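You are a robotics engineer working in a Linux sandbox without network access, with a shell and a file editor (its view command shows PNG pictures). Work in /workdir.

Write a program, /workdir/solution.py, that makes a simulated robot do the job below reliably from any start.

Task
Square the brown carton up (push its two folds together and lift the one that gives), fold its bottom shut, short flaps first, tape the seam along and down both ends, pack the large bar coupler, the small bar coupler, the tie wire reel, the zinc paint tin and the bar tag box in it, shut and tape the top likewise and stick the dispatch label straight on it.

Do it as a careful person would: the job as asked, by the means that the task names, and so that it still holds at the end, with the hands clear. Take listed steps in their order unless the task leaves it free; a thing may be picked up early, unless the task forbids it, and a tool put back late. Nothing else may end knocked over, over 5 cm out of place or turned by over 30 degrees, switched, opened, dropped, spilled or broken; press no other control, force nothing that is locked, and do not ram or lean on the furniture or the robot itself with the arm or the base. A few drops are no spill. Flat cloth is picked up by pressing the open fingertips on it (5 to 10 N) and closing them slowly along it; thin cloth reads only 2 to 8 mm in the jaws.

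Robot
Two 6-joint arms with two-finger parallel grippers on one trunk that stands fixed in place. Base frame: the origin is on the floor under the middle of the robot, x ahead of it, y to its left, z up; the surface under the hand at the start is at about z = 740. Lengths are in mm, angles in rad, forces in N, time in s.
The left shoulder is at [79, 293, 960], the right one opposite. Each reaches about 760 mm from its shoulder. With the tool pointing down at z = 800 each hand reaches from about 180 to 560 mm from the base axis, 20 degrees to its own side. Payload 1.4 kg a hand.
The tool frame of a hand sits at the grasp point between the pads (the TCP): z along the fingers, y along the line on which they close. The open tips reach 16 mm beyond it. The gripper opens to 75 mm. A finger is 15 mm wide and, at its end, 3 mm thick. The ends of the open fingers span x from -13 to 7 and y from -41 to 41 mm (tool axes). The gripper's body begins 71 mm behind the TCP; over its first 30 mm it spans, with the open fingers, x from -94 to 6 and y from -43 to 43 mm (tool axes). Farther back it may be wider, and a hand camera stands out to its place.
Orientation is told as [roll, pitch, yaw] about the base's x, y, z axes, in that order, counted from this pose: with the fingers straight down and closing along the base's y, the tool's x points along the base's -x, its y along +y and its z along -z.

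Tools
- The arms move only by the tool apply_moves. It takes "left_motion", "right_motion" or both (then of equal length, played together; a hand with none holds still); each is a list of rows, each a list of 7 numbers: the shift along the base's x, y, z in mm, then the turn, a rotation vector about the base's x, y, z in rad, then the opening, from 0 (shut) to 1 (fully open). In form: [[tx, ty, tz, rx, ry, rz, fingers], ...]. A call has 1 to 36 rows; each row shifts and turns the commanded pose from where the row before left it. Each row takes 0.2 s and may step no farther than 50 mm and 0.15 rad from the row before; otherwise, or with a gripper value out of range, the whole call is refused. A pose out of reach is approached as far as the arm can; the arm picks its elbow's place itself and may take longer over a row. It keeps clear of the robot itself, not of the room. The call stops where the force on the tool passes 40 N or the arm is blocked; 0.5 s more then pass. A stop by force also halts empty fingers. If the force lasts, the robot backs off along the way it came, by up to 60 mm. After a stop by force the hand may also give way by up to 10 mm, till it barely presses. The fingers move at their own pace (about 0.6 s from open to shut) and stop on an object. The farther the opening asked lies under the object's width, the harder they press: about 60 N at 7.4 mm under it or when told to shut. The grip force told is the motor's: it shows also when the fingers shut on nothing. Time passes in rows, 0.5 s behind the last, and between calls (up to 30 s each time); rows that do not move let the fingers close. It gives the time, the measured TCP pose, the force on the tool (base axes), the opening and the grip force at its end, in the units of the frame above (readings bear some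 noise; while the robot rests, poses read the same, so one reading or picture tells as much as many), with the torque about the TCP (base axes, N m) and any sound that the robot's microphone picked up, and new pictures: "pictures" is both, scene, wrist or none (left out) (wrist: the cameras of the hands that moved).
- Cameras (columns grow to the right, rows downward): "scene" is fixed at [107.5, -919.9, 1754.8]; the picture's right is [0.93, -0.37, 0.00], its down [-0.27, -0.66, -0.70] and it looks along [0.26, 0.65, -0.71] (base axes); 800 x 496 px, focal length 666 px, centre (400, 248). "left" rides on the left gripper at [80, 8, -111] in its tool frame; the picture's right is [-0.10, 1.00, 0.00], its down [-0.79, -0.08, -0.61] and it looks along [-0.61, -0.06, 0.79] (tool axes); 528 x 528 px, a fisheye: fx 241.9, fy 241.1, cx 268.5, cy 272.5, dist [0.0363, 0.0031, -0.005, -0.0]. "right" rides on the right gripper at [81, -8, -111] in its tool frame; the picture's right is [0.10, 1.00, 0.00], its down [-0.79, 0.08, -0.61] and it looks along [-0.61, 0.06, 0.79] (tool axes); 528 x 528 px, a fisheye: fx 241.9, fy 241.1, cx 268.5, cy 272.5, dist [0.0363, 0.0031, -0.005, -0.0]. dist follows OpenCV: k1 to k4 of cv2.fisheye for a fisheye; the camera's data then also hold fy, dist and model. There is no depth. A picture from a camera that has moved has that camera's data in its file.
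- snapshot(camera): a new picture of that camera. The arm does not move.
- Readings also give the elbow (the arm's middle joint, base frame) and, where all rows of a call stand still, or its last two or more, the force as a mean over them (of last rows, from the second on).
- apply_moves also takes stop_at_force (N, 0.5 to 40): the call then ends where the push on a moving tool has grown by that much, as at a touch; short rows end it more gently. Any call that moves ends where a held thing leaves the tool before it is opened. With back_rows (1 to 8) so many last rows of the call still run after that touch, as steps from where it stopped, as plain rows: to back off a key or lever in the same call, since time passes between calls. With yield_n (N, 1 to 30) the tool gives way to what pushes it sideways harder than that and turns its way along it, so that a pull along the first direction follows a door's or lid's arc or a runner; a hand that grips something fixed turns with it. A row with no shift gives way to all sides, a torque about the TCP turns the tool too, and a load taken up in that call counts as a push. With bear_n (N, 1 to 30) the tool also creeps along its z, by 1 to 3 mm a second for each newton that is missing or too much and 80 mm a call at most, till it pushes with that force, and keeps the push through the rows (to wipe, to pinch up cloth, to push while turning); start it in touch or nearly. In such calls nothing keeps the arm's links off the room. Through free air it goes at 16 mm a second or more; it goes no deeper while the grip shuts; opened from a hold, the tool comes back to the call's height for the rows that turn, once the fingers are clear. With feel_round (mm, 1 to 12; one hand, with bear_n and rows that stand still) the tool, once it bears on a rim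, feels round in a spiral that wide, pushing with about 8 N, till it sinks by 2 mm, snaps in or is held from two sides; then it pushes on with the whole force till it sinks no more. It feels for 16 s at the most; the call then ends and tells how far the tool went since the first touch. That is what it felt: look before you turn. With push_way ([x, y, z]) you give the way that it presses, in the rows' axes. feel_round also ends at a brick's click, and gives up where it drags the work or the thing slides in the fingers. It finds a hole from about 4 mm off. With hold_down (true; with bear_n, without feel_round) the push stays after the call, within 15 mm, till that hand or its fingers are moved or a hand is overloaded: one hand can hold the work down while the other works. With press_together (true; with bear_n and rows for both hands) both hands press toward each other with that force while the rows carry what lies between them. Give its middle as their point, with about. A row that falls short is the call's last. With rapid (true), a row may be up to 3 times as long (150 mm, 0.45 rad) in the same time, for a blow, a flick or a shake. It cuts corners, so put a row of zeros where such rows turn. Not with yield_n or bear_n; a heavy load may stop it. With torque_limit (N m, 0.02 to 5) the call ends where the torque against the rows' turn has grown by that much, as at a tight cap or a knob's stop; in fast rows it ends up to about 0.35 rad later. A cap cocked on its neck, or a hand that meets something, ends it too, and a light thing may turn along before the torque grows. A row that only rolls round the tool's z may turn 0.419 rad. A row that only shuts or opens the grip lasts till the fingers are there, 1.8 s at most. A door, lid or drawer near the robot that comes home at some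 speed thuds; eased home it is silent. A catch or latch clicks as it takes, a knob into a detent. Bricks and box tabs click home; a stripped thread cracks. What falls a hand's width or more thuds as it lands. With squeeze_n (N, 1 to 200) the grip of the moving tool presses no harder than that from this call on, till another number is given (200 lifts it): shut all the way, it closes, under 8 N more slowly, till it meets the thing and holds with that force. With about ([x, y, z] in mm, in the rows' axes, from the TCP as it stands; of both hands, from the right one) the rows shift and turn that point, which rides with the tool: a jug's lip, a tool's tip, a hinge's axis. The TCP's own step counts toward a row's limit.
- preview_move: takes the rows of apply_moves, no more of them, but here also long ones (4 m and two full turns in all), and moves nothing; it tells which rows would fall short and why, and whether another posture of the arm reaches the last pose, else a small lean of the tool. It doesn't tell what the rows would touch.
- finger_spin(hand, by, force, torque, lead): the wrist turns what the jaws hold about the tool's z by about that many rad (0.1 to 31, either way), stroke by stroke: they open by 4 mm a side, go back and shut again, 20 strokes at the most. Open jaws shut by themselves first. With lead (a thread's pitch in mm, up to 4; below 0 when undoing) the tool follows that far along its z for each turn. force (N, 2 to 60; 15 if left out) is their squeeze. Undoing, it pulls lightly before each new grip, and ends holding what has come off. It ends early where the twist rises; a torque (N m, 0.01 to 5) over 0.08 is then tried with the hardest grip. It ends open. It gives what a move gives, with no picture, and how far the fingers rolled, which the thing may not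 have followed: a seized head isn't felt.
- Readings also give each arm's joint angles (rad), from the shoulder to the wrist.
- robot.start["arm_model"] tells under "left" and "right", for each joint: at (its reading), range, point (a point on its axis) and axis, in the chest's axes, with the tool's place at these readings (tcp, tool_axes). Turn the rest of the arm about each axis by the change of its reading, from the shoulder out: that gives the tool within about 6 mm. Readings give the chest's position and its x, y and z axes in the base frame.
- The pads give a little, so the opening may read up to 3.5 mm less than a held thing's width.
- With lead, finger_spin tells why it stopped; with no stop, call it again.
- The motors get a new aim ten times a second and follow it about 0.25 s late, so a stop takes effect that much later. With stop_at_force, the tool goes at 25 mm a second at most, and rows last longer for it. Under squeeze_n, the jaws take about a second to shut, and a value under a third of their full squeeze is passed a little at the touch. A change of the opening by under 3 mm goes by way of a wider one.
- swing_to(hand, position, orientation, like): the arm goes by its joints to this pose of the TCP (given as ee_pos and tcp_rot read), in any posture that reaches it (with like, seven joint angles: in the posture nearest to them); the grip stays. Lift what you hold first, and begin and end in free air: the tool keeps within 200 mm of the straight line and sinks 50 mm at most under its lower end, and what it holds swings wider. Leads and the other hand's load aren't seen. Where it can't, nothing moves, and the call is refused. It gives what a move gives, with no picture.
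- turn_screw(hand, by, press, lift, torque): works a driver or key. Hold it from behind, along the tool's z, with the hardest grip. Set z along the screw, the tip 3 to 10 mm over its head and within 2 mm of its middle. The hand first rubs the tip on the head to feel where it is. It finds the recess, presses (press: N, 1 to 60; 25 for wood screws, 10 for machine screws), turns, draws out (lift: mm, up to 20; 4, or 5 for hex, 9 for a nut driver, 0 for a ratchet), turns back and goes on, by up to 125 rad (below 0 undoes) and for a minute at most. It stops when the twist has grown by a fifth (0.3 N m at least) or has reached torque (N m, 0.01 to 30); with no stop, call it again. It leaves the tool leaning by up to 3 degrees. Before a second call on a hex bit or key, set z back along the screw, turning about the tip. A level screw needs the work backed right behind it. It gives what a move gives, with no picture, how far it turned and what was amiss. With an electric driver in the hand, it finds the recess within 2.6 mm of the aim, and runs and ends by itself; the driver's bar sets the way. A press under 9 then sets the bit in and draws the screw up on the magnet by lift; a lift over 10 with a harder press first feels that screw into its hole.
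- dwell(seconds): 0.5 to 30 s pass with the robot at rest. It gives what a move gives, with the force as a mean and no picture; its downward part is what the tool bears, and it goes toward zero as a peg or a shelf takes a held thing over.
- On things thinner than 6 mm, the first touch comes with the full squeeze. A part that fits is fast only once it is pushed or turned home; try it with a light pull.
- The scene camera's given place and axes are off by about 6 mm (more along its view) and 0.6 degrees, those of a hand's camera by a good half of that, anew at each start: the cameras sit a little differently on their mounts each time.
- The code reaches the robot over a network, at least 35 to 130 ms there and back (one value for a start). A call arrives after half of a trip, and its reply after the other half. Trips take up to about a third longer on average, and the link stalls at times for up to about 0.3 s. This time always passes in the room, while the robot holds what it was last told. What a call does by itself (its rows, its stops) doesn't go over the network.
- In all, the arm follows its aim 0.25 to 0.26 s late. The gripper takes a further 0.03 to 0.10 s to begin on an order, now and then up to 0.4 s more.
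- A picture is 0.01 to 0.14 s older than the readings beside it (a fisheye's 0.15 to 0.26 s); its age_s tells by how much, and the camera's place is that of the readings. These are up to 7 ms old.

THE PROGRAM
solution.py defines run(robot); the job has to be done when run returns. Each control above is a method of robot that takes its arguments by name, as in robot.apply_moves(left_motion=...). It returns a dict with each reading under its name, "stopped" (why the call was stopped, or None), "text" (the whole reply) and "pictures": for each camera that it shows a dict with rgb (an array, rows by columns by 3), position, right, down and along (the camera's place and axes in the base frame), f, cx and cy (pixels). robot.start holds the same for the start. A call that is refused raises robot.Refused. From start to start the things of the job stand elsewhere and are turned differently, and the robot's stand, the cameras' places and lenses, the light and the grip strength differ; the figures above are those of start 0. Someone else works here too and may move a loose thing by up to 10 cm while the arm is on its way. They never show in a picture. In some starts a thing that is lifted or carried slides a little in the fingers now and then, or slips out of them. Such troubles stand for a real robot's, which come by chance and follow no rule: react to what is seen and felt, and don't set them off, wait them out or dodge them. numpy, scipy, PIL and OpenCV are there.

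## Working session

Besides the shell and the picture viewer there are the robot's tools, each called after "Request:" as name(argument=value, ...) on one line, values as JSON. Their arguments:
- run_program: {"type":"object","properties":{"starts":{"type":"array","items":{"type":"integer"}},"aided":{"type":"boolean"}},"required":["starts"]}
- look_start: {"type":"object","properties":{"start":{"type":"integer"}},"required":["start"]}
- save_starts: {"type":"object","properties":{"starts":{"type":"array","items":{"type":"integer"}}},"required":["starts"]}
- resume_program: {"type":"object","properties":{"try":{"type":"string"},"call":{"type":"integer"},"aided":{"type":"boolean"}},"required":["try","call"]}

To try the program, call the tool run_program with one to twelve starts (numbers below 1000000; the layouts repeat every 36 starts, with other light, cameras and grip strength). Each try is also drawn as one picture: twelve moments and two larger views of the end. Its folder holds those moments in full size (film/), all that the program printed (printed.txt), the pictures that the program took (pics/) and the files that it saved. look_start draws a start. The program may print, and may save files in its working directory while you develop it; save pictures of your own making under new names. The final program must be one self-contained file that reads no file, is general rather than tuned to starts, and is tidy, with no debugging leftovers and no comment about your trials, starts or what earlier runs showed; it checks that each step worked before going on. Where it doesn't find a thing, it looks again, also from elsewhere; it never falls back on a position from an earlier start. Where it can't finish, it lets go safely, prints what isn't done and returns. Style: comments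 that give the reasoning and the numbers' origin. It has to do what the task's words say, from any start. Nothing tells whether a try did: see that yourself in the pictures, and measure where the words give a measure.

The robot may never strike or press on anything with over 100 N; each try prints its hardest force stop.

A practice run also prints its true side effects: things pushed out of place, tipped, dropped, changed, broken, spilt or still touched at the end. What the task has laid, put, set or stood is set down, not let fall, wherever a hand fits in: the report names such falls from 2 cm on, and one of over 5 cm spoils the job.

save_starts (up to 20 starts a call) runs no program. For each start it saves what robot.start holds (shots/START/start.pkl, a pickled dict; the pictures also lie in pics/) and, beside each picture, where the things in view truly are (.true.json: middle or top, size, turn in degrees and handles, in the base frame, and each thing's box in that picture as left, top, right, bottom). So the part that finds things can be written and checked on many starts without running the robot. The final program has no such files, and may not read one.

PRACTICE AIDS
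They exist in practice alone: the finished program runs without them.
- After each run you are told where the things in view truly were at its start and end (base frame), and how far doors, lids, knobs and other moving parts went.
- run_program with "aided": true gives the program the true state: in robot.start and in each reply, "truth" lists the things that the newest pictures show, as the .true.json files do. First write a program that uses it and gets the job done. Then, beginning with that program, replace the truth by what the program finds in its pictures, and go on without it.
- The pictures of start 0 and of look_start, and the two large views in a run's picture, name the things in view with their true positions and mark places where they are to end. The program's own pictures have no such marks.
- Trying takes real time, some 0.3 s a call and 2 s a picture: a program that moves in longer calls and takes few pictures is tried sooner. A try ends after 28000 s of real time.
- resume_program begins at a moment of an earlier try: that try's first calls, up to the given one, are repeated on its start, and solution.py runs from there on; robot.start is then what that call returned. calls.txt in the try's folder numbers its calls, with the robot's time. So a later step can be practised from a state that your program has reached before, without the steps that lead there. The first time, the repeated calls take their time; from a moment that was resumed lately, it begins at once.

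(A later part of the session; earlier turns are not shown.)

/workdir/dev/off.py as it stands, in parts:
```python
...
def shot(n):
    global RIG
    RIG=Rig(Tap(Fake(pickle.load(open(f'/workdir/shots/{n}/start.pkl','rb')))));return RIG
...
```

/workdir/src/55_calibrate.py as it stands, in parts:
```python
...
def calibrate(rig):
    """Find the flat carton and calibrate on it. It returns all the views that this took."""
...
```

```bash
cd /workdir; cat src/50_vision.py src/55_calibrate.py src/90_run.py
```

```text
# ---------------------------------------------------------------------------------------------
# Seeing
# ---------------------------------------------------------------------------------------------

CARD_TINT = vec(0.48, 0.06)  # see tint(); a camera's colour cast shifts all tints alike


def tint(rgb):
    """Warmth (red over blue), greenness and brightness as logarithms, so that exposure and
    shading change the last alone."""
    red, green, blue = np.moveaxis(np.log(rgb + 8.0), -1, 0)
    return np.stack([red - blue, green - (red + blue) / 2, (red + green + blue) / 3], -1)


def near_tint(colours, centre, spread):
    """1 at this warmth and greenness, 0 from `spread` away on."""
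    return np.clip(2 - 2 * norm((colours[..., :2] - centre) / spread), 0, 1)


def ray_hits(prism, origin, directions):
    """How far along each ray the prism begins; infinite for those that miss it."""
    sides = unit(np.roll(prism.outline, -1, 0) - prism.outline)[:, ::-1] * vec(1, -1)
    normals = np.vstack([np.c_[sides, np.zeros(len(sides))], UP, -UP])
    reach = np.r_[(sides * prism.outline).sum(1), prism.half, prism.half]
    slope = directions @ prism.frame.axes @ normals.T + 1e-12
    crossing = (reach - normals @ prism.frame.local(origin)) / slope
    enter = np.where(slope < 0, crossing, 0).max(-1)
    return np.where(enter < np.where(slope > 0, crossing, np.inf).min(-1), enter, np.inf)


class View:
    """A picture, and how the arms stood when it was taken."""

    def __init__(self, rig, camera, picture):
        self.camera, self.lens = camera, picture
        self.rgb = np.ascontiguousarray(picture["rgb"])
        self.given = Frame(vec(*picture["position"]), Rotation.from_matrix(
            np.column_stack([picture[axis] for axis in ("right", "down", "along")])).as_matrix())
        self.stance = {arm.name: (arm.read[None], arm.effort[None], arm.gap) for arm in rig.arms}
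        colours = tint(cv2.resize(self.rgb, None, fx=0.25, fy=0.25, interpolation=cv2.INTER_AREA))
        card = colours[(near_tint(colours, CARD_TINT, (0.2, 0.08)) > 0) & (colours[..., 2] > 4.3)]
        if len(card) > 200 and camera not in rig.casts:
            rig.casts[camera] = np.r_[np.median(card[:, :2], 0) - CARD_TINT, 0]
        self.cast = rig.casts.get(camera, ZERO)
        self.frame = self.robot_balls = None
        self.place(rig)

    def place(self, rig):
        """Work out where the camera and the arms truly were, by the present calibration."""
        self.frame = self.given.child(rig.scene_faults[:3], rotation(rig.scene_faults[3:]))
        balls = []
        for arm in rig.arms:
            read, effort, gap = self.stance[arm.name]
            balls += [group[0] for group in arm.balls(arm.true_joints(read, effort), gap)]
            if arm.name == self.camera:
                self.frame = hand_cameras(arm, [self], arm.faults)[0]
        balls = np.vstack(balls)
        self.robot_balls = balls[norm(balls[:, :3] - self.frame.origin) > 60]

    def project(self, points):
        local, lens = self.frame.local(points), self.lens
        if lens.get("model") == "fisheye":
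            off = norm(local[..., :2]) + 1e-9
            angle = np.minimum(np.arctan2(off, local[..., 2]), 1.6)
            scale = angle * np.polyval([*lens["dist"][::-1], 1], angle ** 2) / off
        else:
            scale = 1 / np.maximum(local[..., 2], 1)
        return (local[..., :2] * scale[..., None] * vec(lens["f"], lens.get("fy", lens["f"]))
                + vec(lens["cx"], lens["cy"]))

    def colours(self, pixels):
        pixels = pixels.astype(np.float32)
        rgb = cv2.remap(self.rgb, pixels[..., 0], pixels[..., 1], cv2.INTER_LINEAR,
                        borderMode=cv2.BORDER_REPLICATE)
        return tint(rgb.astype(np.float32)) - self.cast.astype(np.float32)

    def covers(self, pixels):
        inside = ((pixels > 3) & (pixels < np.array(self.rgb.shape[1::-1]) - 4)).all(-1)
        if self.lens.get("model") == "fisheye":  # it is black outside a circle
            inside &= norm(pixels - vec(self.lens["cx"], self.lens["cy"])) < 262
        return inside

    def sees(self, points, others=()):
        """Which points lie in the picture and behind neither the robot nor the `others`."""
        rays = points - self.frame.origin
        depth, rays = norm(rays), unit(rays)
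        seen = self.covers(self.project(points))
        centres = self.robot_balls[:, :3] - self.frame.origin
        along = rays @ centres.T
        seen &= ~((norm(centres) ** 2 - along ** 2 < (1.1 * self.robot_balls[:, 3] + 3) ** 2)
                  & (along > 0) & (along < depth[..., None])).any(-1)
        for prism in (*others, *TRUNK):
            seen &= ray_hits(prism, self.frame.origin, rays) > depth
        return seen

    def outline(self, prisms, others, spacing):
        """Points on the outline that the prisms together show: the prism of each, its place on
        that prism, its pixel and the outward direction in the picture."""
        owners, spots, points, outward = [], [], [], []
        for index, prism in enumerate(prisms):
            eye, ring = prism.frame.local(self.frame.origin), prism.outline
            step, to_eye = np.roll(ring, -1, 0) - ring, eye[:2] - ring
            facing = step[:, 1] * to_eye[:, 0] > step[:, 0] * to_eye[:, 1]
            top, foot = (np.c_[ring, np.full(len(ring), z)] for z in (prism.half, -prism.half))
            rim = np.r_[facing != np.roll(facing, 1), facing != (eye[2] > prism.half),
                        facing != (eye[2] < -prism.half)]
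            starts = np.vstack([foot, top, foot])[rim]
            edges = np.vstack([top, np.roll(top, -1, 0), np.roll(foot, -1, 0)])[rim] - starts
            counts = np.round(norm(edges) / spacing).astype(int)
            shares = np.concatenate([(np.arange(n) + 0.5) / max(n, 1) for n in [0, *counts]])
            edges = np.repeat(edges, counts, 0)
            local = np.repeat(starts, counts, 0) + shares[:, None] * edges
            normal = unit(np.cross(edges, local - eye))
            normal *= np.sign((normal * local).sum(1))[:, None]
            owners.append(np.full(len(local), index))
            spots.append(local)
            points.append(prism.frame.world(local))
            outward.append(normal @ prism.frame.axes.T)
        owners, spots, points, outward = map(np.concatenate, (owners, spots, points, outward))
        keep = self.sees(points, others)
        pixel_size = norm(points - self.frame.origin)[:, None] / self.lens["f"]
        for prism, pixels in itertools.product(prisms, (0.7, 3.0)):
            keep[keep] = np.isinf(ray_hits(
                prism, self.frame.origin,
                (points + pixels * pixel_size * outward - self.frame.origin)[keep]))
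        pixels = self.project(points[keep])
        return (owners[keep], spots[keep], pixels,
                unit(self.project((points + outward)[keep]) - pixels))


def card_edges(colours):
    """How much each profile (a row of colours, half a pixel apart) steps from card to other."""
    warmth = np.clip(colours[..., 0], -0.15, 0.6)
    inside = np.roll(gaussian_filter1d(warmth, 2, axis=1), 5, 1) > 0.28
    return -gaussian_filter1d(warmth, 2, axis=1, order=1) * inside / 0.018


def robust_step(residuals, x, spread, scale):
    """One Gauss-Newton step with Cauchy weights and a prior of `spread` around zero.
    It returns the new x and the information that the residuals alone hold."""
    base = residuals(x)
    slopes = np.stack([(residuals(x + d) - base) / d.sum() for d in np.diag(spread * 1e-3)], -1)
    step, information = np.zeros(len(x)), np.zeros((len(x), len(x)))
    for _ in range(4):
        weights = 1 / (1 + ((base + slopes @ step) / scale) ** 2)
        information = slopes.T @ (weights[:, None] * slopes)
        step = -np.linalg.solve(information + np.diag(spread ** -2.0),
                                slopes.T @ (weights * base) + x / spread ** 2)
    return x + step, information


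@dataclass(frozen=True)
class Fit:
    x: np.ndarray
    information: np.ndarray
    support: float  # the share of the outline that lies on an edge in the pictures
    count: int  # of so many points in all


def fit(views, model, spread, reach, edges=card_edges, others=(), spacing=9.0):
    """Vary x so that the outline of the prisms model(x) lies on edges in the views. The edges are
    looked for within `reach` mm at first, then ever more narrowly."""
    spread = np.array(spread, float)
    x, information, hits = np.zeros(len(spread)), np.zeros((len(spread),) * 2), np.zeros(0)
    for width in np.geomspace(reach, 2.5, 3 + int(2 * math.log2(reach / 2.5))):
        prisms, matches, hits = model(x), [], []
        for view in views:
            owners, spots, pixels, normals = view.outline(prisms, others, spacing)
            if not len(owners):
                continue
            span = max(2.0, width * view.lens["f"] / norm(prisms[0].frame.local(view.frame.origin)))
            offsets = np.arange(-math.ceil(span) - 4, math.ceil(span) + 4.1, 0.5)
            strength = edges(view.colours(pixels[:, None] + offsets[:, None] * normals[:, None]))
            peak = (strength > np.roll(strength, 1, 1)) & (strength >= np.roll(strength, -1, 1))
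            merit = np.minimum(strength, 3) * peak * (1 - 0.5 * (offsets / span) ** 2)
            pick = (merit * (np.abs(offsets) <= span)).argmax(1)
            before, at, after = (strength[np.arange(len(pick)), pick + i] for i in (-1, 0, 1))
            found = (at > 1) & (pick > 0)
            offset = offsets[pick] + 0.25 * (after - before) / (2 * at - before - after + 1e-6)
            matches.append((view, owners[found], spots[found], normals[found] * 2 / span,
                            (pixels + offset[:, None] * normals)[found]))
            hits.append(found & (np.abs(offset) < span))
        hits = np.concatenate(hits + [[]])
        if hits.sum() < 6:
            break

        def residuals(trial):
            frames = [prism.frame for prism in model(trial)]
            origins, axes = np.array([f.origin for f in frames]), np.array([f.axes for f in frames])
            return np.concatenate([
                ((v.project(origins[own] + (axes[own] @ on[..., None])[..., 0]) - edge) * n).sum(1)
                for v, own, on, n, edge in matches])
        x, information = robust_step(residuals, x, spread, 0.6)
    return Fit(x, information, hits.sum() / max(len(hits), 20), len(hits))


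def hand_cameras(arm, views, faults):
    """Where a hand's camera truly was for these views, if the arm has these faults."""
    read, effort = (np.vstack([view.stance[arm.name][i] for view in views]) for i in (0, 1))
    told, skew = Posture(arm.side, read), rotation(faults[15:18])
    return [tool.child((view.given.origin - tcp) @ axes + faults[12:15],
                       skew @ axes.T @ view.given.axes)
            for view, tcp, axes, tool in zip(views, told.tcp, told.axes,
                                             arm.tools(arm.true_joints(read, effort, faults), faults))]


def look(rig, *cameras):
    return [View(rig, camera, rig.robot.snapshot(camera=camera)["pictures"][camera])
            for camera in cameras]


class Plan:
    """A grid over the bench, onto which views are laid as if seen from above."""

    def __init__(self, low, high, cell):
        self.cell = cell
        self.xy = np.stack(np.meshgrid(*(np.arange(a, b, cell) for a, b in zip(low, high)),
                                       indexing="ij"), -1)

    def lay(self, view, height, others=()):
        """The colours that the view shows at this height, and where it shows any."""
        points = np.dstack([self.xy, np.full(self.xy.shape[:2], height)])
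        coarse = view.sees(points[1::3, 1::3], others).astype(np.uint8)
        seen = cv2.resize(coarse, self.xy.shape[1::-1], interpolation=cv2.INTER_NEAREST) > 0
        return cv2.blur(view.colours(view.project(points)), (3, 3)), seen

    def match(self, evidence, length, width, rim, yaws):
        """Where a rectangle has the most evidence within it and the least on a rim around it:
        the difference of the two means, x, y and yaw."""
        reach = math.ceil((math.hypot(length, width) / 2 + rim) / self.cell)
        offsets = np.stack(np.mgrid[-reach:reach + 1, -reach:reach + 1], -1) * self.cell
        best = (-np.inf, 0, 0, 0)
        for yaw in yaws:
            beyond = (np.abs(offsets @ rz(yaw)[:2, :2]) - vec(length, width) / 2).max(-1)
            within, around = beyond < 0, (beyond > 0) & (beyond < rim)
            scores = cv2.filter2D(evidence.astype(np.float32), -1,
                                  within / within.sum() - around / around.sum(),
                                  borderType=cv2.BORDER_CONSTANT)
            cell = np.unravel_index(scores.argmax(), scores.shape)
            best = max(best, (float(scores[cell]), *self.xy[cell], yaw))
        return best
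# ---------------------------------------------------------------------------------------------
# Calibrating on the flat carton
# ---------------------------------------------------------------------------------------------

SCENE_SPREAD = vec(6, 6, 10, 0.01, 0.01, 0.01)  # the task gives 6 mm and 0.6 degrees
VIEW_SCATTER = vec(0.7, 0.7, 0.7, 0.003, 0.003, 0.003)  # play in the joints, blur of the edges
WORKPLACE = ((0, -900), (950, 550))  # all that the arms can reach, and a little more


@dataclass(frozen=True)
class Sighting:
    """The carton's frame in the frame of one view's camera, and weights for its errors."""
    view: View
    frame: Frame
    weights: np.ndarray


def spot_flat_carton(views):
    """The flat carton, to a centimetre or so: a card-coloured rectangle of its size."""
    plan, card, count = Plan(*WORKPLACE, 6), 0, 0.01
    for view in views:
        colours, seen = plan.lay(view, BENCH + 10)
        trust = 4 if view.camera == "scene" else 1  # the hands' cameras are degrees off as yet
        card = card + trust * seen * (near_tint(colours, CARD_TINT, (0.2, 0.1)) - 0.4)
        count = count + trust * seen
    score, x, y, yaw = plan.match(card / count, 2 * (LONG_RIM + FLAP), LENGTH + WIDTH, 30,
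                                  range(-90, 90, 3))
    return Carton(x, y, yaw) if score > 0.45 else None


def sight(rig, view, reach):
    """Fit the carton to one view in all six degrees of freedom."""
    frame, prisms = rig.carton.frame, rig.carton.prisms()

    def moved(x):
        new = frame.child(x[:3], rotation(x[3:]))
        return [replace(prism, frame=new.child(frame.local(prism.frame.origin),
                                               frame.axes.T @ prism.frame.axes))
                for prism in prisms]
    result = fit([view], moved, [reach] * 3 + [reach / 600] * 3, reach)
    if result.support < 0.6 or result.count < 40:
        return None
    found = frame.child(result.x[:3], rotation(result.x[3:]))
    # Neighbouring points of an edge err alike, so six of them count as one.
    loose = np.diag([1e-4] * 3 + [1.0] * 3)
    scatter = np.linalg.inv(result.information + loose) * 1.5 + np.diag(VIEW_SCATTER ** 2)
    return Sighting(view, Frame(view.frame.local(found.origin), view.frame.axes.T @ found.axes),
                    np.linalg.cholesky(np.linalg.inv(scatter)).T)


def adjust(rig, sightings):
    """Find the faults of arms and cameras with which all sightings put the carton in one place.
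    It returns how badly each sighting then fits (1 is as expected)."""
    carton, n = rig.carton, len(FAULT_SPREAD)
    groups = [[s for s in sightings if s.view.camera == camera]
              for camera in ("left", "right", "scene")]

    def placed(x):
        return replace(carton, x=carton.x + x[-3], y=carton.y + x[-2], yaw=carton.yaw + x[-1])

    def residuals(x):
        cameras = []
        for i, arm in enumerate(rig.arms):
            if groups[i]:
                cameras += hand_cameras(arm, [s.view for s in groups[i]],
                                        USUAL_FAULTS + x[i * n:i * n + n])
        cameras += [s.view.given.child(x[-9:-6], rotation(x[-6:-3])) for s in groups[2]]
        frame, ordered = placed(x).frame, sum(groups, [])
        found = [camera.child(s.frame.origin, s.frame.axes) for camera, s in zip(cameras, ordered)]
        errors = np.c_[frame.local(np.array([f.origin for f in found])),
                       turn_between(frame.axes, np.array([f.axes for f in found])) @ frame.axes]
        return np.concatenate([s.weights @ error for s, error in zip(ordered, errors)])

    x = np.r_[rig.left.faults - USUAL_FAULTS, rig.right.faults - USUAL_FAULTS,
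              rig.scene_faults, ZERO]
    for scale in (8, 2.5):
        x, _ = robust_step(residuals, x, np.r_[FAULT_SPREAD, FAULT_SPREAD, SCENE_SPREAD,
                                               50, 50, 10], scale)
    rig.left.faults, rig.right.faults = USUAL_FAULTS + x[:n], USUAL_FAULTS + x[n:2 * n]
    rig.scene_faults = x[-9:-3]
    misfit = np.sqrt((residuals(x).reshape(-1, 6) ** 2).mean(1))
    rig.note(placed(x))
    return misfit


def viewpoints(rig, arm, count, berth):
    """Aims from which the hand's camera sees the carton, with joint angles as unlike as can be:
    only then can the offsets of the six joints be told apart."""
    carton, draw = rig.carton, rig.random.uniform
    aims = []
    for _ in range(1500):
        axes = pointing(carton.yaw - arm.side * draw(-25, 100), draw(15, 90), draw(-150, 150))
        target = carton.frame(0, arm.side * draw(0, 170), draw(-100, 100)) + draw(0, 100) * UP
        aim = Aim(target - draw(110, 300) * axes[:, 2], axes)
        # The fingers hide what lies over 30 degrees to their side of the camera's view.
        to_carton = unit(aim.tool.local(carton.frame.origin) - vec(80, 0, -111))
        if (arm.side * carton.frame.local(aim.point)[1] > 110 and abs(to_carton[1]) < 0.5
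                and -0.3 < to_carton[0] < 0.15):
            aims.append(aim)
    q, spare = arm.solve(aims)
    good = np.flatnonzero(spare > 0.2)
    good = good[rig.gauge(arm, beside=False)(q[good], 0) > berth]
    if len(good) < count:
        raise Setback(f"the {arm.name} camera cannot get a view of the carton")
    scaled, chosen = q * vec(2, 2, 1.5, 1, 1.2, 0.5), []
    taken = [arm.true_joints()[0] * vec(2, 2, 1.5, 1, 1.2, 0.5)]
    for _ in range(count):
        chosen.append(good[norm(scaled[good, None] - np.array(taken)).min(1).argmax()])
        taken.append(scaled[chosen[-1]])
    here, tour = arm.true_joints()[0], []
    while chosen:  # always on to the nearest one
        chosen.sort(key=lambda i: -np.abs(q[i] - here).max())
        here = q[chosen[-1]]
        tour.append(aims[chosen.pop()])
    return tour


def calibrate(rig):
    """Find the flat carton and calibrate on it. It returns all the views that this took."""
    views = [View(rig, camera, picture) for camera, picture in rig.robot.start["pictures"].items()]
    carton = spot_flat_carton(views)
    if carton is None:
        raise Setback("no flat carton is to be seen")
    rig.note(carton)
    # The instruction board leans on the bench a hand's width behind the carton.
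    behind = Frame(carton.frame.origin, rz(carton.yaw)).child((370, 0, 150))
    board = block("board", behind, (240, 460, 320))
    # Until the things are found, keep above the tallest of them everywhere.
    rig.fixtures = [board, block("things", Frame(vec(0, 0, BENCH), np.eye(3)),
                                 (3000, 3000, 2 * SIZES[FEEDER][2]))]
    sightings = []
    for count, berth, reach in ((5, 50, 45), (7, 20, 20), (5, 20, 12)):
        tours = [viewpoints(rig, arm, count, berth) for arm in rig.arms]
        new = []
        for i, aims in enumerate(zip(*tours)):
            try:
                rig.travel(dict(zip(rig.arms, aims)), berth)
            except Setback as e:
                print(e)
                continue
            new += look(rig, "left", "right", *["scene"] * (i % 4 == 0))
        sightings += filter(None, (sight(rig, view, reach) for view in new))
        views += new
        print(len(sightings), adjust(rig, sightings).round(1))
    return views
# ---------------------------------------------------------------------------------------------
# The job
# ---------------------------------------------------------------------------------------------

STEPS = (("calibrate", calibrate),)


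def run(robot):
    rig = Rig(robot)
    for _, step in STEPS:
        step(rig)
```

```bash
cd /workdir; cat dev/b.py dev/tail.py dev/off.py; ls runs | tail -5; ls shots/0 shots/0/pics; cat shots/0/pics/000_scene.true.json | head -c 3500
```

```text
#!/usr/bin/env python3
"""b.py final | b.py [-x extra.py] [-r rundir step] [-u upto] [-v]"""
import sys,glob,pickle,zlib,base64
a=sys.argv[1:]
s='\n\n'.join(open(f).read() for f in sorted(glob.glob('/workdir/src/*.py')))
if 'final' not in a:
    s+=open('/workdir/dev/tail.py').read()
    if '-v' in a: s+='VERBOSE=True\n'
    if '-u' in a: s+=f'UPTO={a[a.index("-u")+1]}\n'
    if '-r' in a:
        i=a.index('-r');cp=pickle.load(open(f'/workdir/runs/{a[i+1]}/log.pkl','rb'))['cps'][int(a[i+2])]
        s+=f'RESUME={base64.b64encode(zlib.compress(pickle.dumps(cp)))!r}\n';print('resume',a[i+1],'call',cp[1])
    if '-x' in a: s+=open(a[a.index('-x')+1]).read()
open('/workdir/solution.py','w').write(s);compile(s,'solution.py','exec')


# ---- development harness (never part of the final file) ----
import io, os, pickle, sys, time, traceback, base64, zlib
np.set_printoptions(precision=1, suppress=True, linewidth=220)
def I(v): return ','.join(f'{x:.0f}' for x in v)
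class _P(pickle.Pickler):
    def persistent_id(s,o):
        if isinstance(o,Tap): return '@robot'
        if isinstance(o,type) and globals().get(o.__name__) is o and o.__module__==Rig.__module__: return o.__name__
def _dumps(o):
    f=io.BytesIO();_P(f).dump(o);return f.getvalue()
def _loads(b,robot=None):
    u=pickle.Unpickler(io.BytesIO(b));u.persistent_load=lambda k:robot if k=='@robot' else globals()[k];return u.load()
TRUTH={}
class Tap:
    def __init__(s,robot,n=0):
        s._r=robot;s.start=robot.start;s.Refused=robot.Refused;s.n=n;s.log=[];s.last=robot.start;s.pics=0;s.note(robot.start)
    def note(s,o):
        for t in o.get('truth') or []: TRUTH[t['name'].replace('brown carton ','')]=dict(t,call=s.n)
        if 'left_ee_pos' in o: s.last=o
        odd={x:y for x,y in o.items() if x not in('stopped','text','time_s','truth','pictures','chest position','chest axes','arm_model','taken') and not x.startswith(('left_','right_')) and 'joints allow' not in x}
        if odd or o.get('stopped'): print('   **',s.n,o.get('stopped') or '',str(odd)[:260])
    def __getattr__(s,k):
        def f(**a):
            o=getattr(s._r,k)(**a);s.n+=1;s.pics+=len(o.get('pictures') or ());s.note(o);return o
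        return f
VERBOSE=False;VIEWS=[];FRIC=[];RESUME=None;HOOK=None;UPTO=99;RIG=None
_play=Rig.play
def _play2(s,tracks,**k):
    before={a:a.sent for a in tracks}
    _play(s,tracks,**k)
    for a,(q,e,g) in tracks.items(): FRIC.append((a.name,s.robot.n,np.vstack([before[a],a.commands(q,e)+a.trim])[-12:],a.read,e[-1]))
Rig.play=_play2
def tell(rig,*arms,tag=''):
    for a in arms or rig.arms: print(f' {rig.robot.n} {tag} {a.name[0]} at',I(a.tool(*a.aim.at)),'lag',I(a.lag),I(np.degrees(turn_between(a.aim.axes,a.tool.axes))),'F',I(rig.robot.last[a.name+'_wrist_force']),f'gap {a.gap:.1f}')
_move=Rig.move
def _move2(s,ways,*a,**k):
    _move(s,ways,*a,**k)
    if VERBOSE: tell(s,*ways,tag=sys._getframe(1).f_code.co_name)
Rig.move=_move2
_vi=View.__init__
def _vi2(s,rig,camera,picture):
    _vi(s,rig,camera,picture)
    VIEWS.append(dict(camera=camera,call=rig.robot.n,pos=np.array(picture['position']),sum=int(s.rgb[::7,::7].sum()),rig=_dumps(rig),truth=dict(TRUTH)))
View.__init__=_vi2
def hinges():
    return ' '.join(f"{''.join(w[0] for w in n.split())}={t['now']:.0f}{'' if t['call']>=RIG.robot.n-3 else '?'}" for n,t in sorted(TRUTH.items(),key=lambda a:a[0].split()[::-1]) if 'now' in t)
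def peek(*cams):
    look(RIG,*(cams or['scene']));c=TRUTH.get('brown carton',{});print('      truth',c.get('centre'),c.get('yaw'),c.get('tilt'),hinges())
def run(robot):
    global RIG
    so=sys.stdout;sys.stdout=f=open('out.txt','w');cps={};t0=time.time()
    try:
        if RESUME:
            first,n,blob,tr=pickle.loads(zlib.decompress(base64.b64decode(RESUME)));TRUTH.update(tr);tap=Tap(robot,n);rig=_loads(blob,tap)
            for k,v in Rig(Tap(type('S',(),dict(start=robot.start if 'left_ee_pos' in robot.start else robot.dwell(seconds=.5),Refused=Exception)))).__dict__.items(): rig.__dict__.setdefault(k,v)
            tap.n+='left_ee_pos' not in robot.start
        else: first=0;tap=Tap(robot);rig=Rig(tap)
        RIG=rig
        for i in range(first,min(UPTO,len(STEPS))+1):
            cps[i]=(i,tap.n,_dumps(rig),dict(TRUTH))
            print(f'== {i}',STEPS[i][0] if i<len(STEPS) else 'END','call',tap.n,'t',tap.last.get('time_s'),'pics',tap.pics,'cpu %.0f wall %.0f'%(time.process_time(),time.time()-t0));f.flush()
            if HOOK: HOOK(rig,i)
            if i<min(UPTO,len(STEPS)): STEPS[i][1](rig)
    except Setback as e:
        print('SETBACK',e,[f'{x.name}:{x.lineno}' for x in traceback.extract_tb(e.__traceback__)[1:]]);tell(rig);peek('left','right','scene')
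    except Exception: traceback.print_exc(file=f)
    finally:
        pickle.dump(dict(cps=cps,views=VIEWS,fric=FRIC,truth=TRUTH),open('log.pkl','wb'));f.close();sys.stdout=so
"""offline helpers: exec(open('/workdir/dev/off.py').read())"""
import os; os.environ['OPENBLAS_NUM_THREADS']='1'
import glob,json
from PIL import Image
for _f in sorted(glob.glob('/workdir/src/*.py'))+['/workdir/dev/tail.py']: exec(compile(open(_f).read(),_f,'exec'))
class Fake:
    class Refused(Exception): pass
    def __init__(s,start): s.start=dict(start); s.o={k:v for k,v in start.items() if k not in('pictures','arm_model')}; s.o['time_s']=0
    def apply_moves(s,**k):
        o=dict(s.o);n=0
        for h in('left','right'):
            p=np.array(o[h+'_ee_pos']);R=Rotation.from_euler('xyz',o[h+'_tcp_rot']).as_matrix()
            for r in k.get(h+'_motion',[]):
                assert norm(r[:3])<50 and norm(r[3:6])<0.15,r
                p=p+r[:3];R=rotation(r[3:6])@R;o[h+'_finger_gap']=r[6]*75;n=len(k[h+'_motion'])
            o[h+'_ee_pos']=p;o[h+'_tcp_rot']=Rotation.from_matrix(R).as_euler('xyz')
        o['time_s']=round(o['time_s']+n*.2+.6,1);s.o=o;return o
    def snapshot(s,camera): return {'pictures':{camera:s.start['pictures'][camera]}}
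    def dwell(s,seconds): return s.o
    def swing_to(s,**k): return s.o
def shot(n):
    global RIG
    RIG=Rig(Tap(Fake(pickle.load(open(f'/workdir/shots/{n}/start.pkl','rb')))));return RIG
class Run:
    def __init__(s,name):
        s.dir=f'/workdir/runs/{name}';s.log=pickle.load(open(s.dir+'/log.pkl','rb'));s.meta=s.log['views'];s.files={}
        for c in('left','right','scene'):
            fs=sorted(glob.glob(f'{s.dir}/pics/*_{c}.png'),key=lambda f:int(os.path.basename(f).split('_')[0]));ms=[i for i,m in enumerate(s.meta) if m['camera']==c]
            s.files.update(zip(ms,fs[len(fs)-len(ms):]))
    def rig(s,i): return _loads(s.meta[i]['rig'],shot(0).robot)
    def view(s,i,rig=None):
        f=s.files[i];p=json.load(open(f.replace('.png','.json')));p['rgb']=np.array(Image.open(f).convert('RGB'))
        assert int(p['rgb'][::7,::7].sum())==s.meta[i]['sum'],f
        r=_loads(s.meta[i]['rig']);v=View.__new__(View);_vi(v,r,s.meta[i]['camera'],p)
        if rig: v.place(rig)
        v.index=i;return v
def draw(view,prisms,others=(),im=None,col=(255,0,255),spacing=6):
    im=view.rgb.copy() if im is None else im
    for u in view.outline(prisms,others,spacing)[2]: im[int(round(u[1])),int(round(u[0]))]=col
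    return im
def mont(ims,cols,w,names=None,out='/workdir/tmp/a.png'):
    ims=[cv2.resize(i,(w,int(i.shape[0]*w/i.shape[1])),interpolation=cv2.INTER_AREA) for i in ims];h=max(i.shape[0] for i in ims)
    M=np.full((h*((len(ims)-1)//cols+1),w*cols,3),255,np.uint8)
    for k,i in enumerate(ims):
        if names: cv2.putText(i,str(names[k]),(2,12),0,.45,(255,255,0))
        M[k//cols*h:k//cols*h+i.shape[0],k%cols*w:k%cols*w+w]=i
    Image.fromarray(M).save(out)
048_start4
049_start4
050_start4
050_start40
050_start76
shots/0:
pics
start.pkl

shots/0/pics:
000_left.json
000_left.png
000_left.true.json
000_right.json
000_right.png
000_right.true.json
000_scene.json
000_scene.png
000_scene.true.json
{"time_s": 0.0, "things": [{"name": "brown carton", "centre": [412.0, -123.0, 742.0], "size": [240.0, 101.0, 4.0], "yaw": -85.0, "tilt": 0, "foot_top_z": [740.0, 743.0]}, {"name": "large bar coupler", "centre": [316.0, 50.0, 756.0], "size": [37.0, 60.0, 32.0], "yaw": 179.0, "tilt": 0, "foot_top_z": [740.0, 772.0], "box": [309, 237, 334, 268]}, {"name": "brown carton inside", "top": [367.0, -127.0, 828.0], "size": [228.0, 158.0], "yaw": -85.0}, {"name": "small bar coupler", "centre": [349.0, 333.0, 753.0], "size": [30.0, 50.0, 26.0], "yaw": -74.0, "tilt": 0, "foot_top_z": [740.0, 766.0], "box": [289, 162, 312, 175]}, {"name": "tie wire reel", "centre": [401.0, 97.0, 755.0], "size": [56.0, 56.0, 30.0], "yaw": 152.0, "tilt": 0, "foot_top_z": [740.0, 770.0], "box": [345, 224, 365, 242]}, {"name": "zinc paint tin", "centre": [352.0, 212.0, 760.0], "size": [52.0, 52.0, 40.0], "yaw": 169.0, "tilt": 0, "foot_top_z": [740.0, 780.0], "box": [304, 186, 326, 214]}, {"name": "bar tag box", "centre": [441.0, 320.0, 755.0], "size": [75.0, 45.0, 30.0], "yaw": -104.0, "tilt": 0, "foot_top_z": [740.0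, 770.0], "box": [328, 151, 337, 164]}, {"name": "dispatch label", "centre": [542.0, 159.0, 815.0], "size": [76.0, 114.0, 0.0], "yaw": -112.0, "tilt": 0, "foot_top_z": [814.0, 816.0], "box": [384, 164, 428, 186]}, {"name": "brown carton left bottom flap", "centre": [319.0, -96.0, 749.0], "handles": [[287.0, -126.0, 750.0]], "moves": "turns", "axis": [0.08, -1.0, 0.03], "pivot": [362.0, -92.0, 749.0], "now": 0.0, "shut_open": [90.0, 0.0], "box": [309, 270, 382, 342]}, {"name": "brown carton front bottom flap", "centre": [318.0, -131.0, 742.0], "handles": [[280.0, -95.0, 742.0]], "moves": "turns", "axis": [-0.08, 1.0, 0.0], "pivot": [361.0, -128.0, 742.0], "now": 0.0, "shut_open": [90.0, 0.0], "box": [308, 285, 380, 373]}, {"name": "brown carton left wall", "centre": [409.0, -88.0, 749.0], "moves": "turns", "axis": [-1.0, -0.08, 0.0], "pivot": [416.0, -173.0, 750.0], "now": 2.0, "shut_open": [90.0, 0.0], "box": [347, 255, 426, 326]}, {"name": "brown carton left top flap", "centre": [498.0, -81.0, 749.0], "handles": [[533.0, -78.0, 749.0]], "moves": "turns", "axis": [-0.08, 1.0, -0.03], "pivot": [455.0, -85.0, 749.0], "now": 0.0, "shut_open": [90.0, 0.0], "box": [389, 243, 463, 308]}, {"name": "brown carton front top flap", "centre": [505.0, -116.0, 742.0], "handles": [[540.0, -113.0, 742.0]], "moves": "turns", "axis": [0.08, -1.0, 0.0], "pivot": [462.0, -119.0, 742.0], "now": 0.0, "shut_open": [90.0, 0.0], "box": [426, 244, 464, 309]}, {"name": "label feeder", "centre": [566.0, 149.0, 777.0], "size": [120.0, 118.0, 75.0], "yaw": -112.0, "tilt": 0, "foot_top_z": [740.0, 815.0], "box": [387, 159, 441, 217]}, {"name": "brown carton back bottom flap", "centre": [332.0, -301.0, 752.0], "handles": [[301.0, -342.0, 752.0]], "moves": "turns", "axis": [0.08, -1.0, 0.0], "pivot": [375.0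, -297.0, 752.0], "now": 0.0, "shut_open": [90.0, 0.0], "box": [340, 328, 440, 448]}, {"name": "brown carton back wall", "centre": [426.0, -293.0, 752.0], "moves": "turns", "axis": [-1.0, -0.08, 0.0], "pivot": [436.0, -412.0, 750.0], "now": 178.0, "shut_open": [90.0, 0.0], "box": [380, 308, 493, 429]}]}
```

View /workdir/start0/pics/000_scene.png

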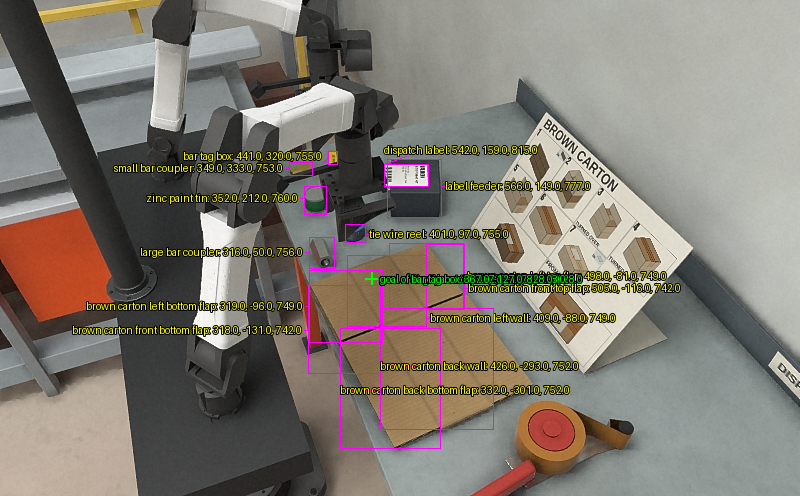

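```bash
cd /workdir; cat > tmp/t1.py <<'E'
exec(open('/workdir/dev/off.py').read())
import cProfile,pstats
for n in (0,4,24,8):
    rig=shot(n);t=time.time()
    try:
        _s=sight
        sight=lambda rig,view,reach: None
        adjust=lambda rig,s: np.zeros(1)
        v=calibrate(rig)
    except Exception as e:
        traceback.print_exc()
    print(n,time.time()-t,rig.robot.last['time_s'],rig.robot.n)
E
python3 tmp/t1.py
```

```text
0 [0.]
0 [0.]
0 [0.]
0 1.6645817756652832 55.4 57
0 [0.]
0 [0.]
0 [0.]
4 2.2539803981781006 60.4 57
0 [0.]
0 [0.]
0 [0.]
24 1.9663035869598389 52.4 57
0 [0.]
0 [0.]
0 [0.]
8 1.7506930828094482 51.4 57
```

```bash
cd /workdir; python3 dev/b.py
```

```text
(no output)
```

Request:
run_program(starts=[0,1,2,3], aided=true)

```text
start 0: the program ran to its end; ended at 63 s after 57 calls; force stops 0; side effects: none; picture: runs/051_start0/film.png
truly, at the start (base frame, mm): brown carton middle [412.0, -123.0, 742.0], turned -85.0 degrees; large bar coupler middle [316.0, 50.0, 756.0], turned 179.0 degrees; brown carton inside top [367.0, -127.0, 828.0], turned -85.0 degrees; small bar coupler middle [349.0, 333.0, 753.0], turned -74.0 degrees; tie wire reel middle [401.0, 97.0, 755.0], turned 152.0 degrees; zinc paint tin middle [352.0, 212.0, 760.0], turned 169.0 degrees; bar tag box middle [441.0, 320.0, 755.0], turned -104.0 degrees; dispatch label middle [542.0, 159.0, 815.0], turned -112.0 degrees; brown carton left bottom flap middle [319.0, -96.0, 749.0], turned to 0.0 degrees (shut 90.0, open 0.0); brown carton front bottom flap middle [318.0, -131.0, 742.0], turned to 0.0 degrees (shut 90.0, open 0.0); brown carton left wall middle [409.0, -88.0, 749.0], turned to 2.0 degrees (shut 90.0, open 0.0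); brown carton left top flap middle [498.0, -81.0, 749.0], turned to 0.0 degrees (shut 90.0, open 0.0); brown carton front top flap middle [505.0, -116.0, 742.0], turned to 0.0 degrees (shut 90.0, open 0.0); label feeder middle [566.0, 149.0, 777.0], turned -112.0 degrees; brown carton back bottom flap middle [332.0, -301.0, 752.0], turned to 0.0 degrees (shut 90.0, open 0.0); brown carton back wall middle [426.0, -293.0, 752.0], turned to 178.0 degrees (shut 90.0, open 0.0)
truly, at the end (base frame, mm): brown carton middle [412.0, -123.0, 742.0], turned -85.0 degrees; large bar coupler middle [316.0, 50.0, 756.0], turned 179.0 degrees; brown carton inside top [367.0, -127.0, 828.0], turned -85.0 degrees; small bar coupler middle [349.0, 333.0, 753.0], turned -74.0 degrees; tie wire reel middle [401.0, 97.0, 755.0], turned 152.0 degrees; bar tag box middle [441.0, 320.0, 755.0], turned -104.0 degrees; dispatch label middle [542.0, 159.0, 815.0], turned -112.0 degrees; brown carton right bottom flap middle [339.0, -335.0, 745.0], turned to -0.0 degrees (shut 90.0, open 0.0); brown carton back bottom flap middle [332.0, -301.0, 752.0], turned to 0.0 degrees (shut 90.0, open 0.0); brown carton right wall middle [429.0, -328.0, 745.0], turned to 2.0 degrees (shut 90.0, open 0.0); brown carton left wall middle [409.0, -88.0, 749.0], turned to 2.0 degrees (shut 90.0, open 0.0); brown carton left bottom flap middle [319.0, -96.0, 749.0], turned to 0.0 degrees (shut 90.0, open 0.0); brown carton back wall middle [426.0, -293.0, 752.0], turned to 178.0 degrees (shut 90.0, open 0.0); brown carton front bottom flap middle [318.0, -131.0, 742.0], turned to 0.0 degrees (shut 90.0, open 0.0); brown carton left top flap middle [498.0, -81.0, 749.0], turned to 0.0 degrees (shut 90.0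, open 0.0); brown carton right top flap middle [518.0, -320.0, 745.0], turned to -0.0 degrees (shut 90.0, open 0.0)
truly, parts that move: brown carton left bottom flap turns from 90 (shut) to 0 (open) degrees: 0 at the start, 0 to 0 on the way, 0 at the end; brown carton front bottom flap turns from 90 (shut) to 0 (open) degrees: 0 at the start, 0 to 0 on the way, 0 at the end; brown carton left wall turns from 90 (shut) to 0 (open) degrees: 2 at the start, 2 to 2 on the way, 2 at the end; brown carton left top flap turns from 90 (shut) to 0 (open) degrees: 0 at the start, 0 to 0 on the way, 0 at the end; brown carton front top flap turns from 90 (shut) to 0 (open) degrees: 0 at the start, 0 to 0 on the way, 0 at the end; brown carton back bottom flap turns from 90 (shut) to 0 (open) degrees: 0 at the start, 0 to 0 on the way, 0 at the end; brown carton back wall turns from 90 (shut) to 0 (open) degrees: 178 at the start, 178 to 178 on the way, 178 at the end; brown carton right wall turns from 90 (shut) to 0 (open) degrees: 2 at the start, 2 to 2 on the way, 2 at the end

start 1: the program ran to its end; ended at 70 s after 57 calls; force stops 0; side effects: none; picture: runs/051_start1/film.png
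truly, at the start (base frame, mm): brown carton middle [360.0, -145.0, 742.0], turned -90.0 degrees; large bar coupler middle [269.0, 209.0, 756.0], turned -13.0 degrees; brown carton inside top [315.0, -145.0, 828.0], turned -90.0 degrees; small bar coupler middle [284.0, 15.0, 753.0], turned 34.0 degrees; tie wire reel middle [209.0, 97.0, 755.0], turned 84.0 degrees; zinc paint tin middle [369.0, 62.0, 760.0], turned -11.0 degrees; bar tag box middle [432.0, 258.0, 755.0], turned -26.0 degrees; dispatch label middle [505.0, 70.0, 815.0], turned -90.0 degrees; brown carton left bottom flap middle [270.0, -110.0, 749.0], turned to 0.0 degrees (shut 90.0, open 0.0); brown carton left wall middle [360.0, -110.0, 749.0], turned to 2.0 degrees (shut 90.0, open 0.0); brown carton front bottom flap middle [266.0, -145.0, 742.0], turned to 0.0 degrees (shut 90.0, open 0.0); brown carton left top flap middle [450.0, -110.0, 749.0], turned to 0.0 degrees (shut 90.0, open 0.0); brown carton front top flap middle [454.0, -145.0, 742.0], turned to 0.0 degrees (shut 90.0, open 0.0); brown carton back wall middle [360.0, -315.0, 752.0], turned to 178.0 degrees (shut 90.0, open 0.0); brown carton back bottom flap middle [266.0, -315.0, 752.0], turned to 0.0 degrees (shut 90.0, open 0.0); brown carton back top flap middle [454.0, -315.0, 752.0], turned to 0.0 degrees (shut 90.0, open 0.0)
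truly, at the end (base frame, mm): brown carton middle [360.0, -145.0, 742.0], turned -90.0 degrees; large bar coupler middle [269.0, 209.0, 756.0], turned -13.0 degrees; brown carton inside top [315.0, -145.0, 828.0], turned -90.0 degrees; small bar coupler middle [284.0, 15.0, 753.0], turned 34.0 degrees; tie wire reel middle [209.0, 97.0, 755.0], turned 84.0 degrees; zinc paint tin middle [369.0, 62.0, 760.0], turned -11.0 degrees; bar tag box middle [432.0, 258.0, 755.0], turned -26.0 degrees; dispatch label middle [505.0, 70.0, 815.0], turned -90.0 degrees; brown carton back bottom flap middle [266.0, -315.0, 752.0], turned to 0.0 degrees (shut 90.0, open 0.0); brown carton back wall middle [360.0, -315.0, 752.0], turned to 178.0 degrees (shut 90.0, open 0.0); brown carton back top flap middle [454.0, -315.0, 752.0], turned to 0.0 degrees (shut 90.0, open 0.0); brown carton left wall middle [360.0, -110.0, 749.0], turned to 2.0 degrees (shut 90.0, open 0.0); brown carton left top flap middle [450.0, -110.0, 749.0], turned to 0.0 degrees (shut 90.0, open 0.0); brown carton front top flap middle [454.0, -145.0, 742.0], turned to 0.0 degrees (shut 90.0, open 0.0); label feeder middle [531.0, 70.0, 777.0], turned -90.0 degrees; brown carton left bottom flap middle [270.0, -110.0, 749.0], turned to 0.0 degrees (shut 90.0, open 0.0)
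truly, parts that move: brown carton left bottom flap turns from 90 (shut) to 0 (open) degrees: 0 at the start, 0 to 0 on the way, 0 at the end; brown carton left wall turns from 90 (shut) to 0 (open) degrees: 2 at the start, 2 to 2 on the way, 2 at the end; brown carton front bottom flap turns from 90 (shut) to 0 (open) degrees: 0 at the start, 0 to 0 on the way, 0 at the end; brown carton left top flap turns from 90 (shut) to 0 (open) degrees: 0 at the start, 0 to 0 on the way, 0 at the end; brown carton front top flap turns from 90 (shut) to 0 (open) degrees: 0 at the start, 0 to 0 on the way, 0 at the end; brown carton back wall turns from 90 (shut) to 0 (open) degrees: 178 at the start, 178 to 178 on the way, 178 at the end; brown carton back bottom flap turns from 90 (shut) to 0 (open) degrees: 0 at the start, 0 to 0 on the way, 0 at the end; brown carton back top flap turns from 90 (shut) to 0 (open) degrees: 0 at the start, 0 to 0 on the way, 0 at the end

start 2: the program ran to its end; ended at 76 s after 57 calls; force stops 0; side effects: none; picture: runs/051_start2/film.png
truly, at the start (base frame, mm): brown carton middle [410.0, -145.0, 742.0], turned -90.0 degrees; large bar coupler middle [311.0, 214.0, 756.0], turned -173.0 degrees; brown carton inside top [365.0, -145.0, 828.0], turned -90.0 degrees; small bar coupler middle [423.0, 61.0, 753.0], turned 125.0 degrees; tie wire reel middle [285.0, 31.0, 755.0], turned -175.0 degrees; zinc paint tin middle [405.0, 250.0, 760.0], turned 73.0 degrees; bar tag box middle [418.0, 147.0, 755.0], turned -172.0 degrees; dispatch label middle [555.0, 70.0, 815.0], turned -90.0 degrees; brown carton left bottom flap middle [320.0, -110.0, 749.0], turned to 0.0 degrees (shut 90.0, open 0.0); brown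 carton front bottom flap middle [316.0, -145.0, 742.0], turned to 0.0 degrees (shut 90.0, open 0.0); brown carton left wall middle [410.0, -110.0, 749.0], turned to 2.0 degrees (shut 90.0, open 0.0); brown carton left top flap middle [500.0, -110.0, 749.0], turned to 0.0 degrees (shut 90.0, open 0.0); brown carton back bottom flap middle [316.0, -315.0, 752.0], turned to 0.0 degrees (shut 90.0, open 0.0); brown carton front top flap middle [504.0, -145.0, 742.0], turned to 0.0 degrees (shut 90.0, open 0.0); brown carton back wall middle [410.0, -315.0, 752.0], turned to 178.0 degrees (shut 90.0, open 0.0); brown carton back top flap middle [504.0, -315.0, 752.0], turned to 0.0 degrees (shut 90.0, open 0.0)
truly, at the end (base frame, mm): brown carton middle [410.0, -145.0, 742.0], turned -90.0 degrees; large bar coupler middle [311.0, 214.0, 756.0], turned -173.0 degrees; brown carton inside top [365.0, -145.0, 828.0], turned -90.0 degrees; small bar coupler middle [423.0, 61.0, 753.0], turned 125.0 degrees; tie wire reel middle [285.0, 31.0, 755.0], turned -175.0 degrees; zinc paint tin middle [405.0, 250.0, 760.0], turned 73.0 degrees; bar tag box middle [418.0, 147.0, 755.0], turned -172.0 degrees; dispatch label middle [555.0, 70.0, 815.0], turned -90.0 degrees; brown carton left wall middle [410.0, -110.0, 749.0], turned to 2.0 degrees (shut 90.0, open 0.0); brown carton left bottom flap middle [320.0, -110.0, 749.0], turned to 0.0 degrees (shut 90.0, open 0.0); brown carton back bottom flap middle [316.0, -315.0, 752.0], turned to 0.0 degrees (shut 90.0, open 0.0); brown carton front bottom flap middle [316.0, -145.0, 742.0], turned to 0.0 degrees (shut 90.0, open 0.0); brown carton left top flap middle [500.0, -110.0, 749.0], turned to 0.0 degrees (shut 90.0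, open 0.0); brown carton back wall middle [410.0, -315.0, 752.0], turned to 178.0 degrees (shut 90.0, open 0.0); brown carton front top flap middle [504.0, -145.0, 742.0], turned to 0.0 degrees (shut 90.0, open 0.0); label feeder middle [581.0, 70.0, 777.0], turned -90.0 degrees
truly, parts that move: brown carton left bottom flap turns from 90 (shut) to 0 (open) degrees: 0 at the start, 0 to 0 on the way, 0 at the end; brown carton front bottom flap turns from 90 (shut) to 0 (open) degrees: 0 at the start, 0 to 0 on the way, 0 at the end; brown carton left wall turns from 90 (shut) to 0 (open) degrees: 2 at the start, 2 to 2 on the way, 2 at the end; brown carton left top flap turns from 90 (shut) to 0 (open) degrees: 0 at the start, 0 to 0 on the way, 0 at the end; brown carton back bottom flap turns from 90 (shut) to 0 (open) degrees: 0 at the start, 0 to 0 on the way, 0 at the end; brown carton front top flap turns from 90 (shut) to 0 (open) degrees: 0 at the start, 0 to 0 on the way, 0 at the end; brown carton back wall turns from 90 (shut) to 0 (open) degrees: 178 at the start, 178 to 178 on the way, 178 at the end; brown carton back top flap turns from 90 (shut) to 0 (open) degrees: 0 at the start, 0 to 0 on the way, 0 at the end

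start 3: the program ran to its end; ended at 74 s after 57 calls; force stops 0; side effects: none; picture: runs/051_start3/film.png
truly, at the start (base frame, mm): large bar coupler middle [218.0, 175.0, 756.0], turned 161.0 degrees; brown carton inside top [367.0, -28.0, 828.0], turned -122.0 degrees; small bar coupler middle [581.0, 314.0, 753.0], turned 177.0 degrees; tie wire reel middle [248.0, 307.0, 755.0], turned 162.0 degrees; zinc paint tin middle [321.0, 162.0, 760.0], turned -58.0 degrees; bar tag box middle [336.0, 385.0, 755.0], turned 102.0 degrees; dispatch label middle [521.0, 168.0, 815.0], turned -96.0 degrees; brown carton front bottom flap middle [325.0, -2.0, 742.0], turned to 0.0 degrees (shut 90.0, open 0.0); brown carton left bottom flap middle [347.0, 25.0, 749.0], turned to 0.0 degrees (shut 90.0, open 0.0); brown carton back bottom flap middle [236.0, -147.0, 752.0], turned to 0.0 degrees (shut 90.0, open 0.0); brown carton right bottom flap middle [220.0, -178.0, 745.0], turned to -0.0 degrees (shut 90.0, open 0.0); brown carton left wall middle [424.0, -22.0, 749.0], turned to 2.0 degrees (shut 90.0, open 0.0); brown carton back wall middle [315.0, -196.0, 752.0], turned to 178.0 degrees (shut 90.0, open 0.0); brown carton right wall middle [296.0, -226.0, 745.0], turned to 2.0 degrees (shut 90.0, open 0.0); brown carton front top flap middle [485.0, -102.0, 742.0], turned to 0.0 degrees (shut 90.0, open 0.0); brown carton left top flap middle [500.0, -70.0, 749.0], turned to 0.0 degrees (shut 90.0, open 0.0)
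truly, at the end (base frame, mm): large bar coupler middle [218.0, 175.0, 756.0], turned 161.0 degrees; brown carton inside top [367.0, -28.0, 828.0], turned -122.0 degrees; small bar coupler middle [581.0, 314.0, 753.0], turned 177.0 degrees; tie wire reel middle [248.0, 307.0, 755.0], turned 162.0 degrees; zinc paint tin middle [321.0, 162.0, 760.0], turned -58.0 degrees; bar tag box middle [336.0, 385.0, 755.0], turned 102.0 degrees; dispatch label middle [521.0, 168.0, 815.0], turned -96.0 degrees; brown carton back bottom flap middle [236.0, -147.0, 752.0], turned to 0.0 degrees (shut 90.0, open 0.0); brown carton right bottom flap middle [220.0, -178.0, 745.0], turned to -0.0 degrees (shut 90.0, open 0.0); brown carton left top flap middle [500.0, -70.0, 749.0], turned to 0.0 degrees (shut 90.0, open 0.0); brown carton left wall middle [424.0, -22.0, 749.0], turned to 2.0 degrees (shut 90.0, open 0.0); brown carton front top flap middle [485.0, -102.0, 742.0], turned to 0.0 degrees (shut 90.0, open 0.0); brown carton right wall middle [296.0, -226.0, 745.0], turned to 2.0 degrees (shut 90.0, open 0.0); brown carton back wall middle [315.0, -196.0, 752.0], turned to 178.0 degrees (shut 90.0, open 0.0); brown carton left bottom flap middle [347.0, 25.0, 749.0], turned to 0.0 degrees (shut 90.0, open 0.0); label feeder middle [547.0, 166.0, 777.0], turned -96.0 degrees
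truly, parts that move: brown carton front bottom flap turns from 90 (shut) to 0 (open) degrees: 0 at the start, 0 to 0 on the way, 0 at the end; brown carton left bottom flap turns from 90 (shut) to 0 (open) degrees: 0 at the start, 0 to 0 on the way, 0 at the end; brown carton back bottom flap turns from 90 (shut) to 0 (open) degrees: 0 at the start, 0 to 0 on the way, 0 at the end; brown carton right bottom flap turns from 90 (shut) to 0 (open) degrees: -0 at the start, -0 to -0 on the way, -0 at the end; brown carton left wall turns from 90 (shut) to 0 (open) degrees: 2 at the start, 2 to 2 on the way, 2 at the end; brown carton back wall turns from 90 (shut) to 0 (open) degrees: 178 at the start, 178 to 178 on the way, 178 at the end; brown carton right wall turns from 90 (shut) to 0 (open) degrees: 2 at the start, 2 to 2 on the way, 2 at the end; brown carton front top flap turns from 90 (shut) to 0 (open) degrees: 0 at the start, 0 to 0 on the way, 0 at the end
```

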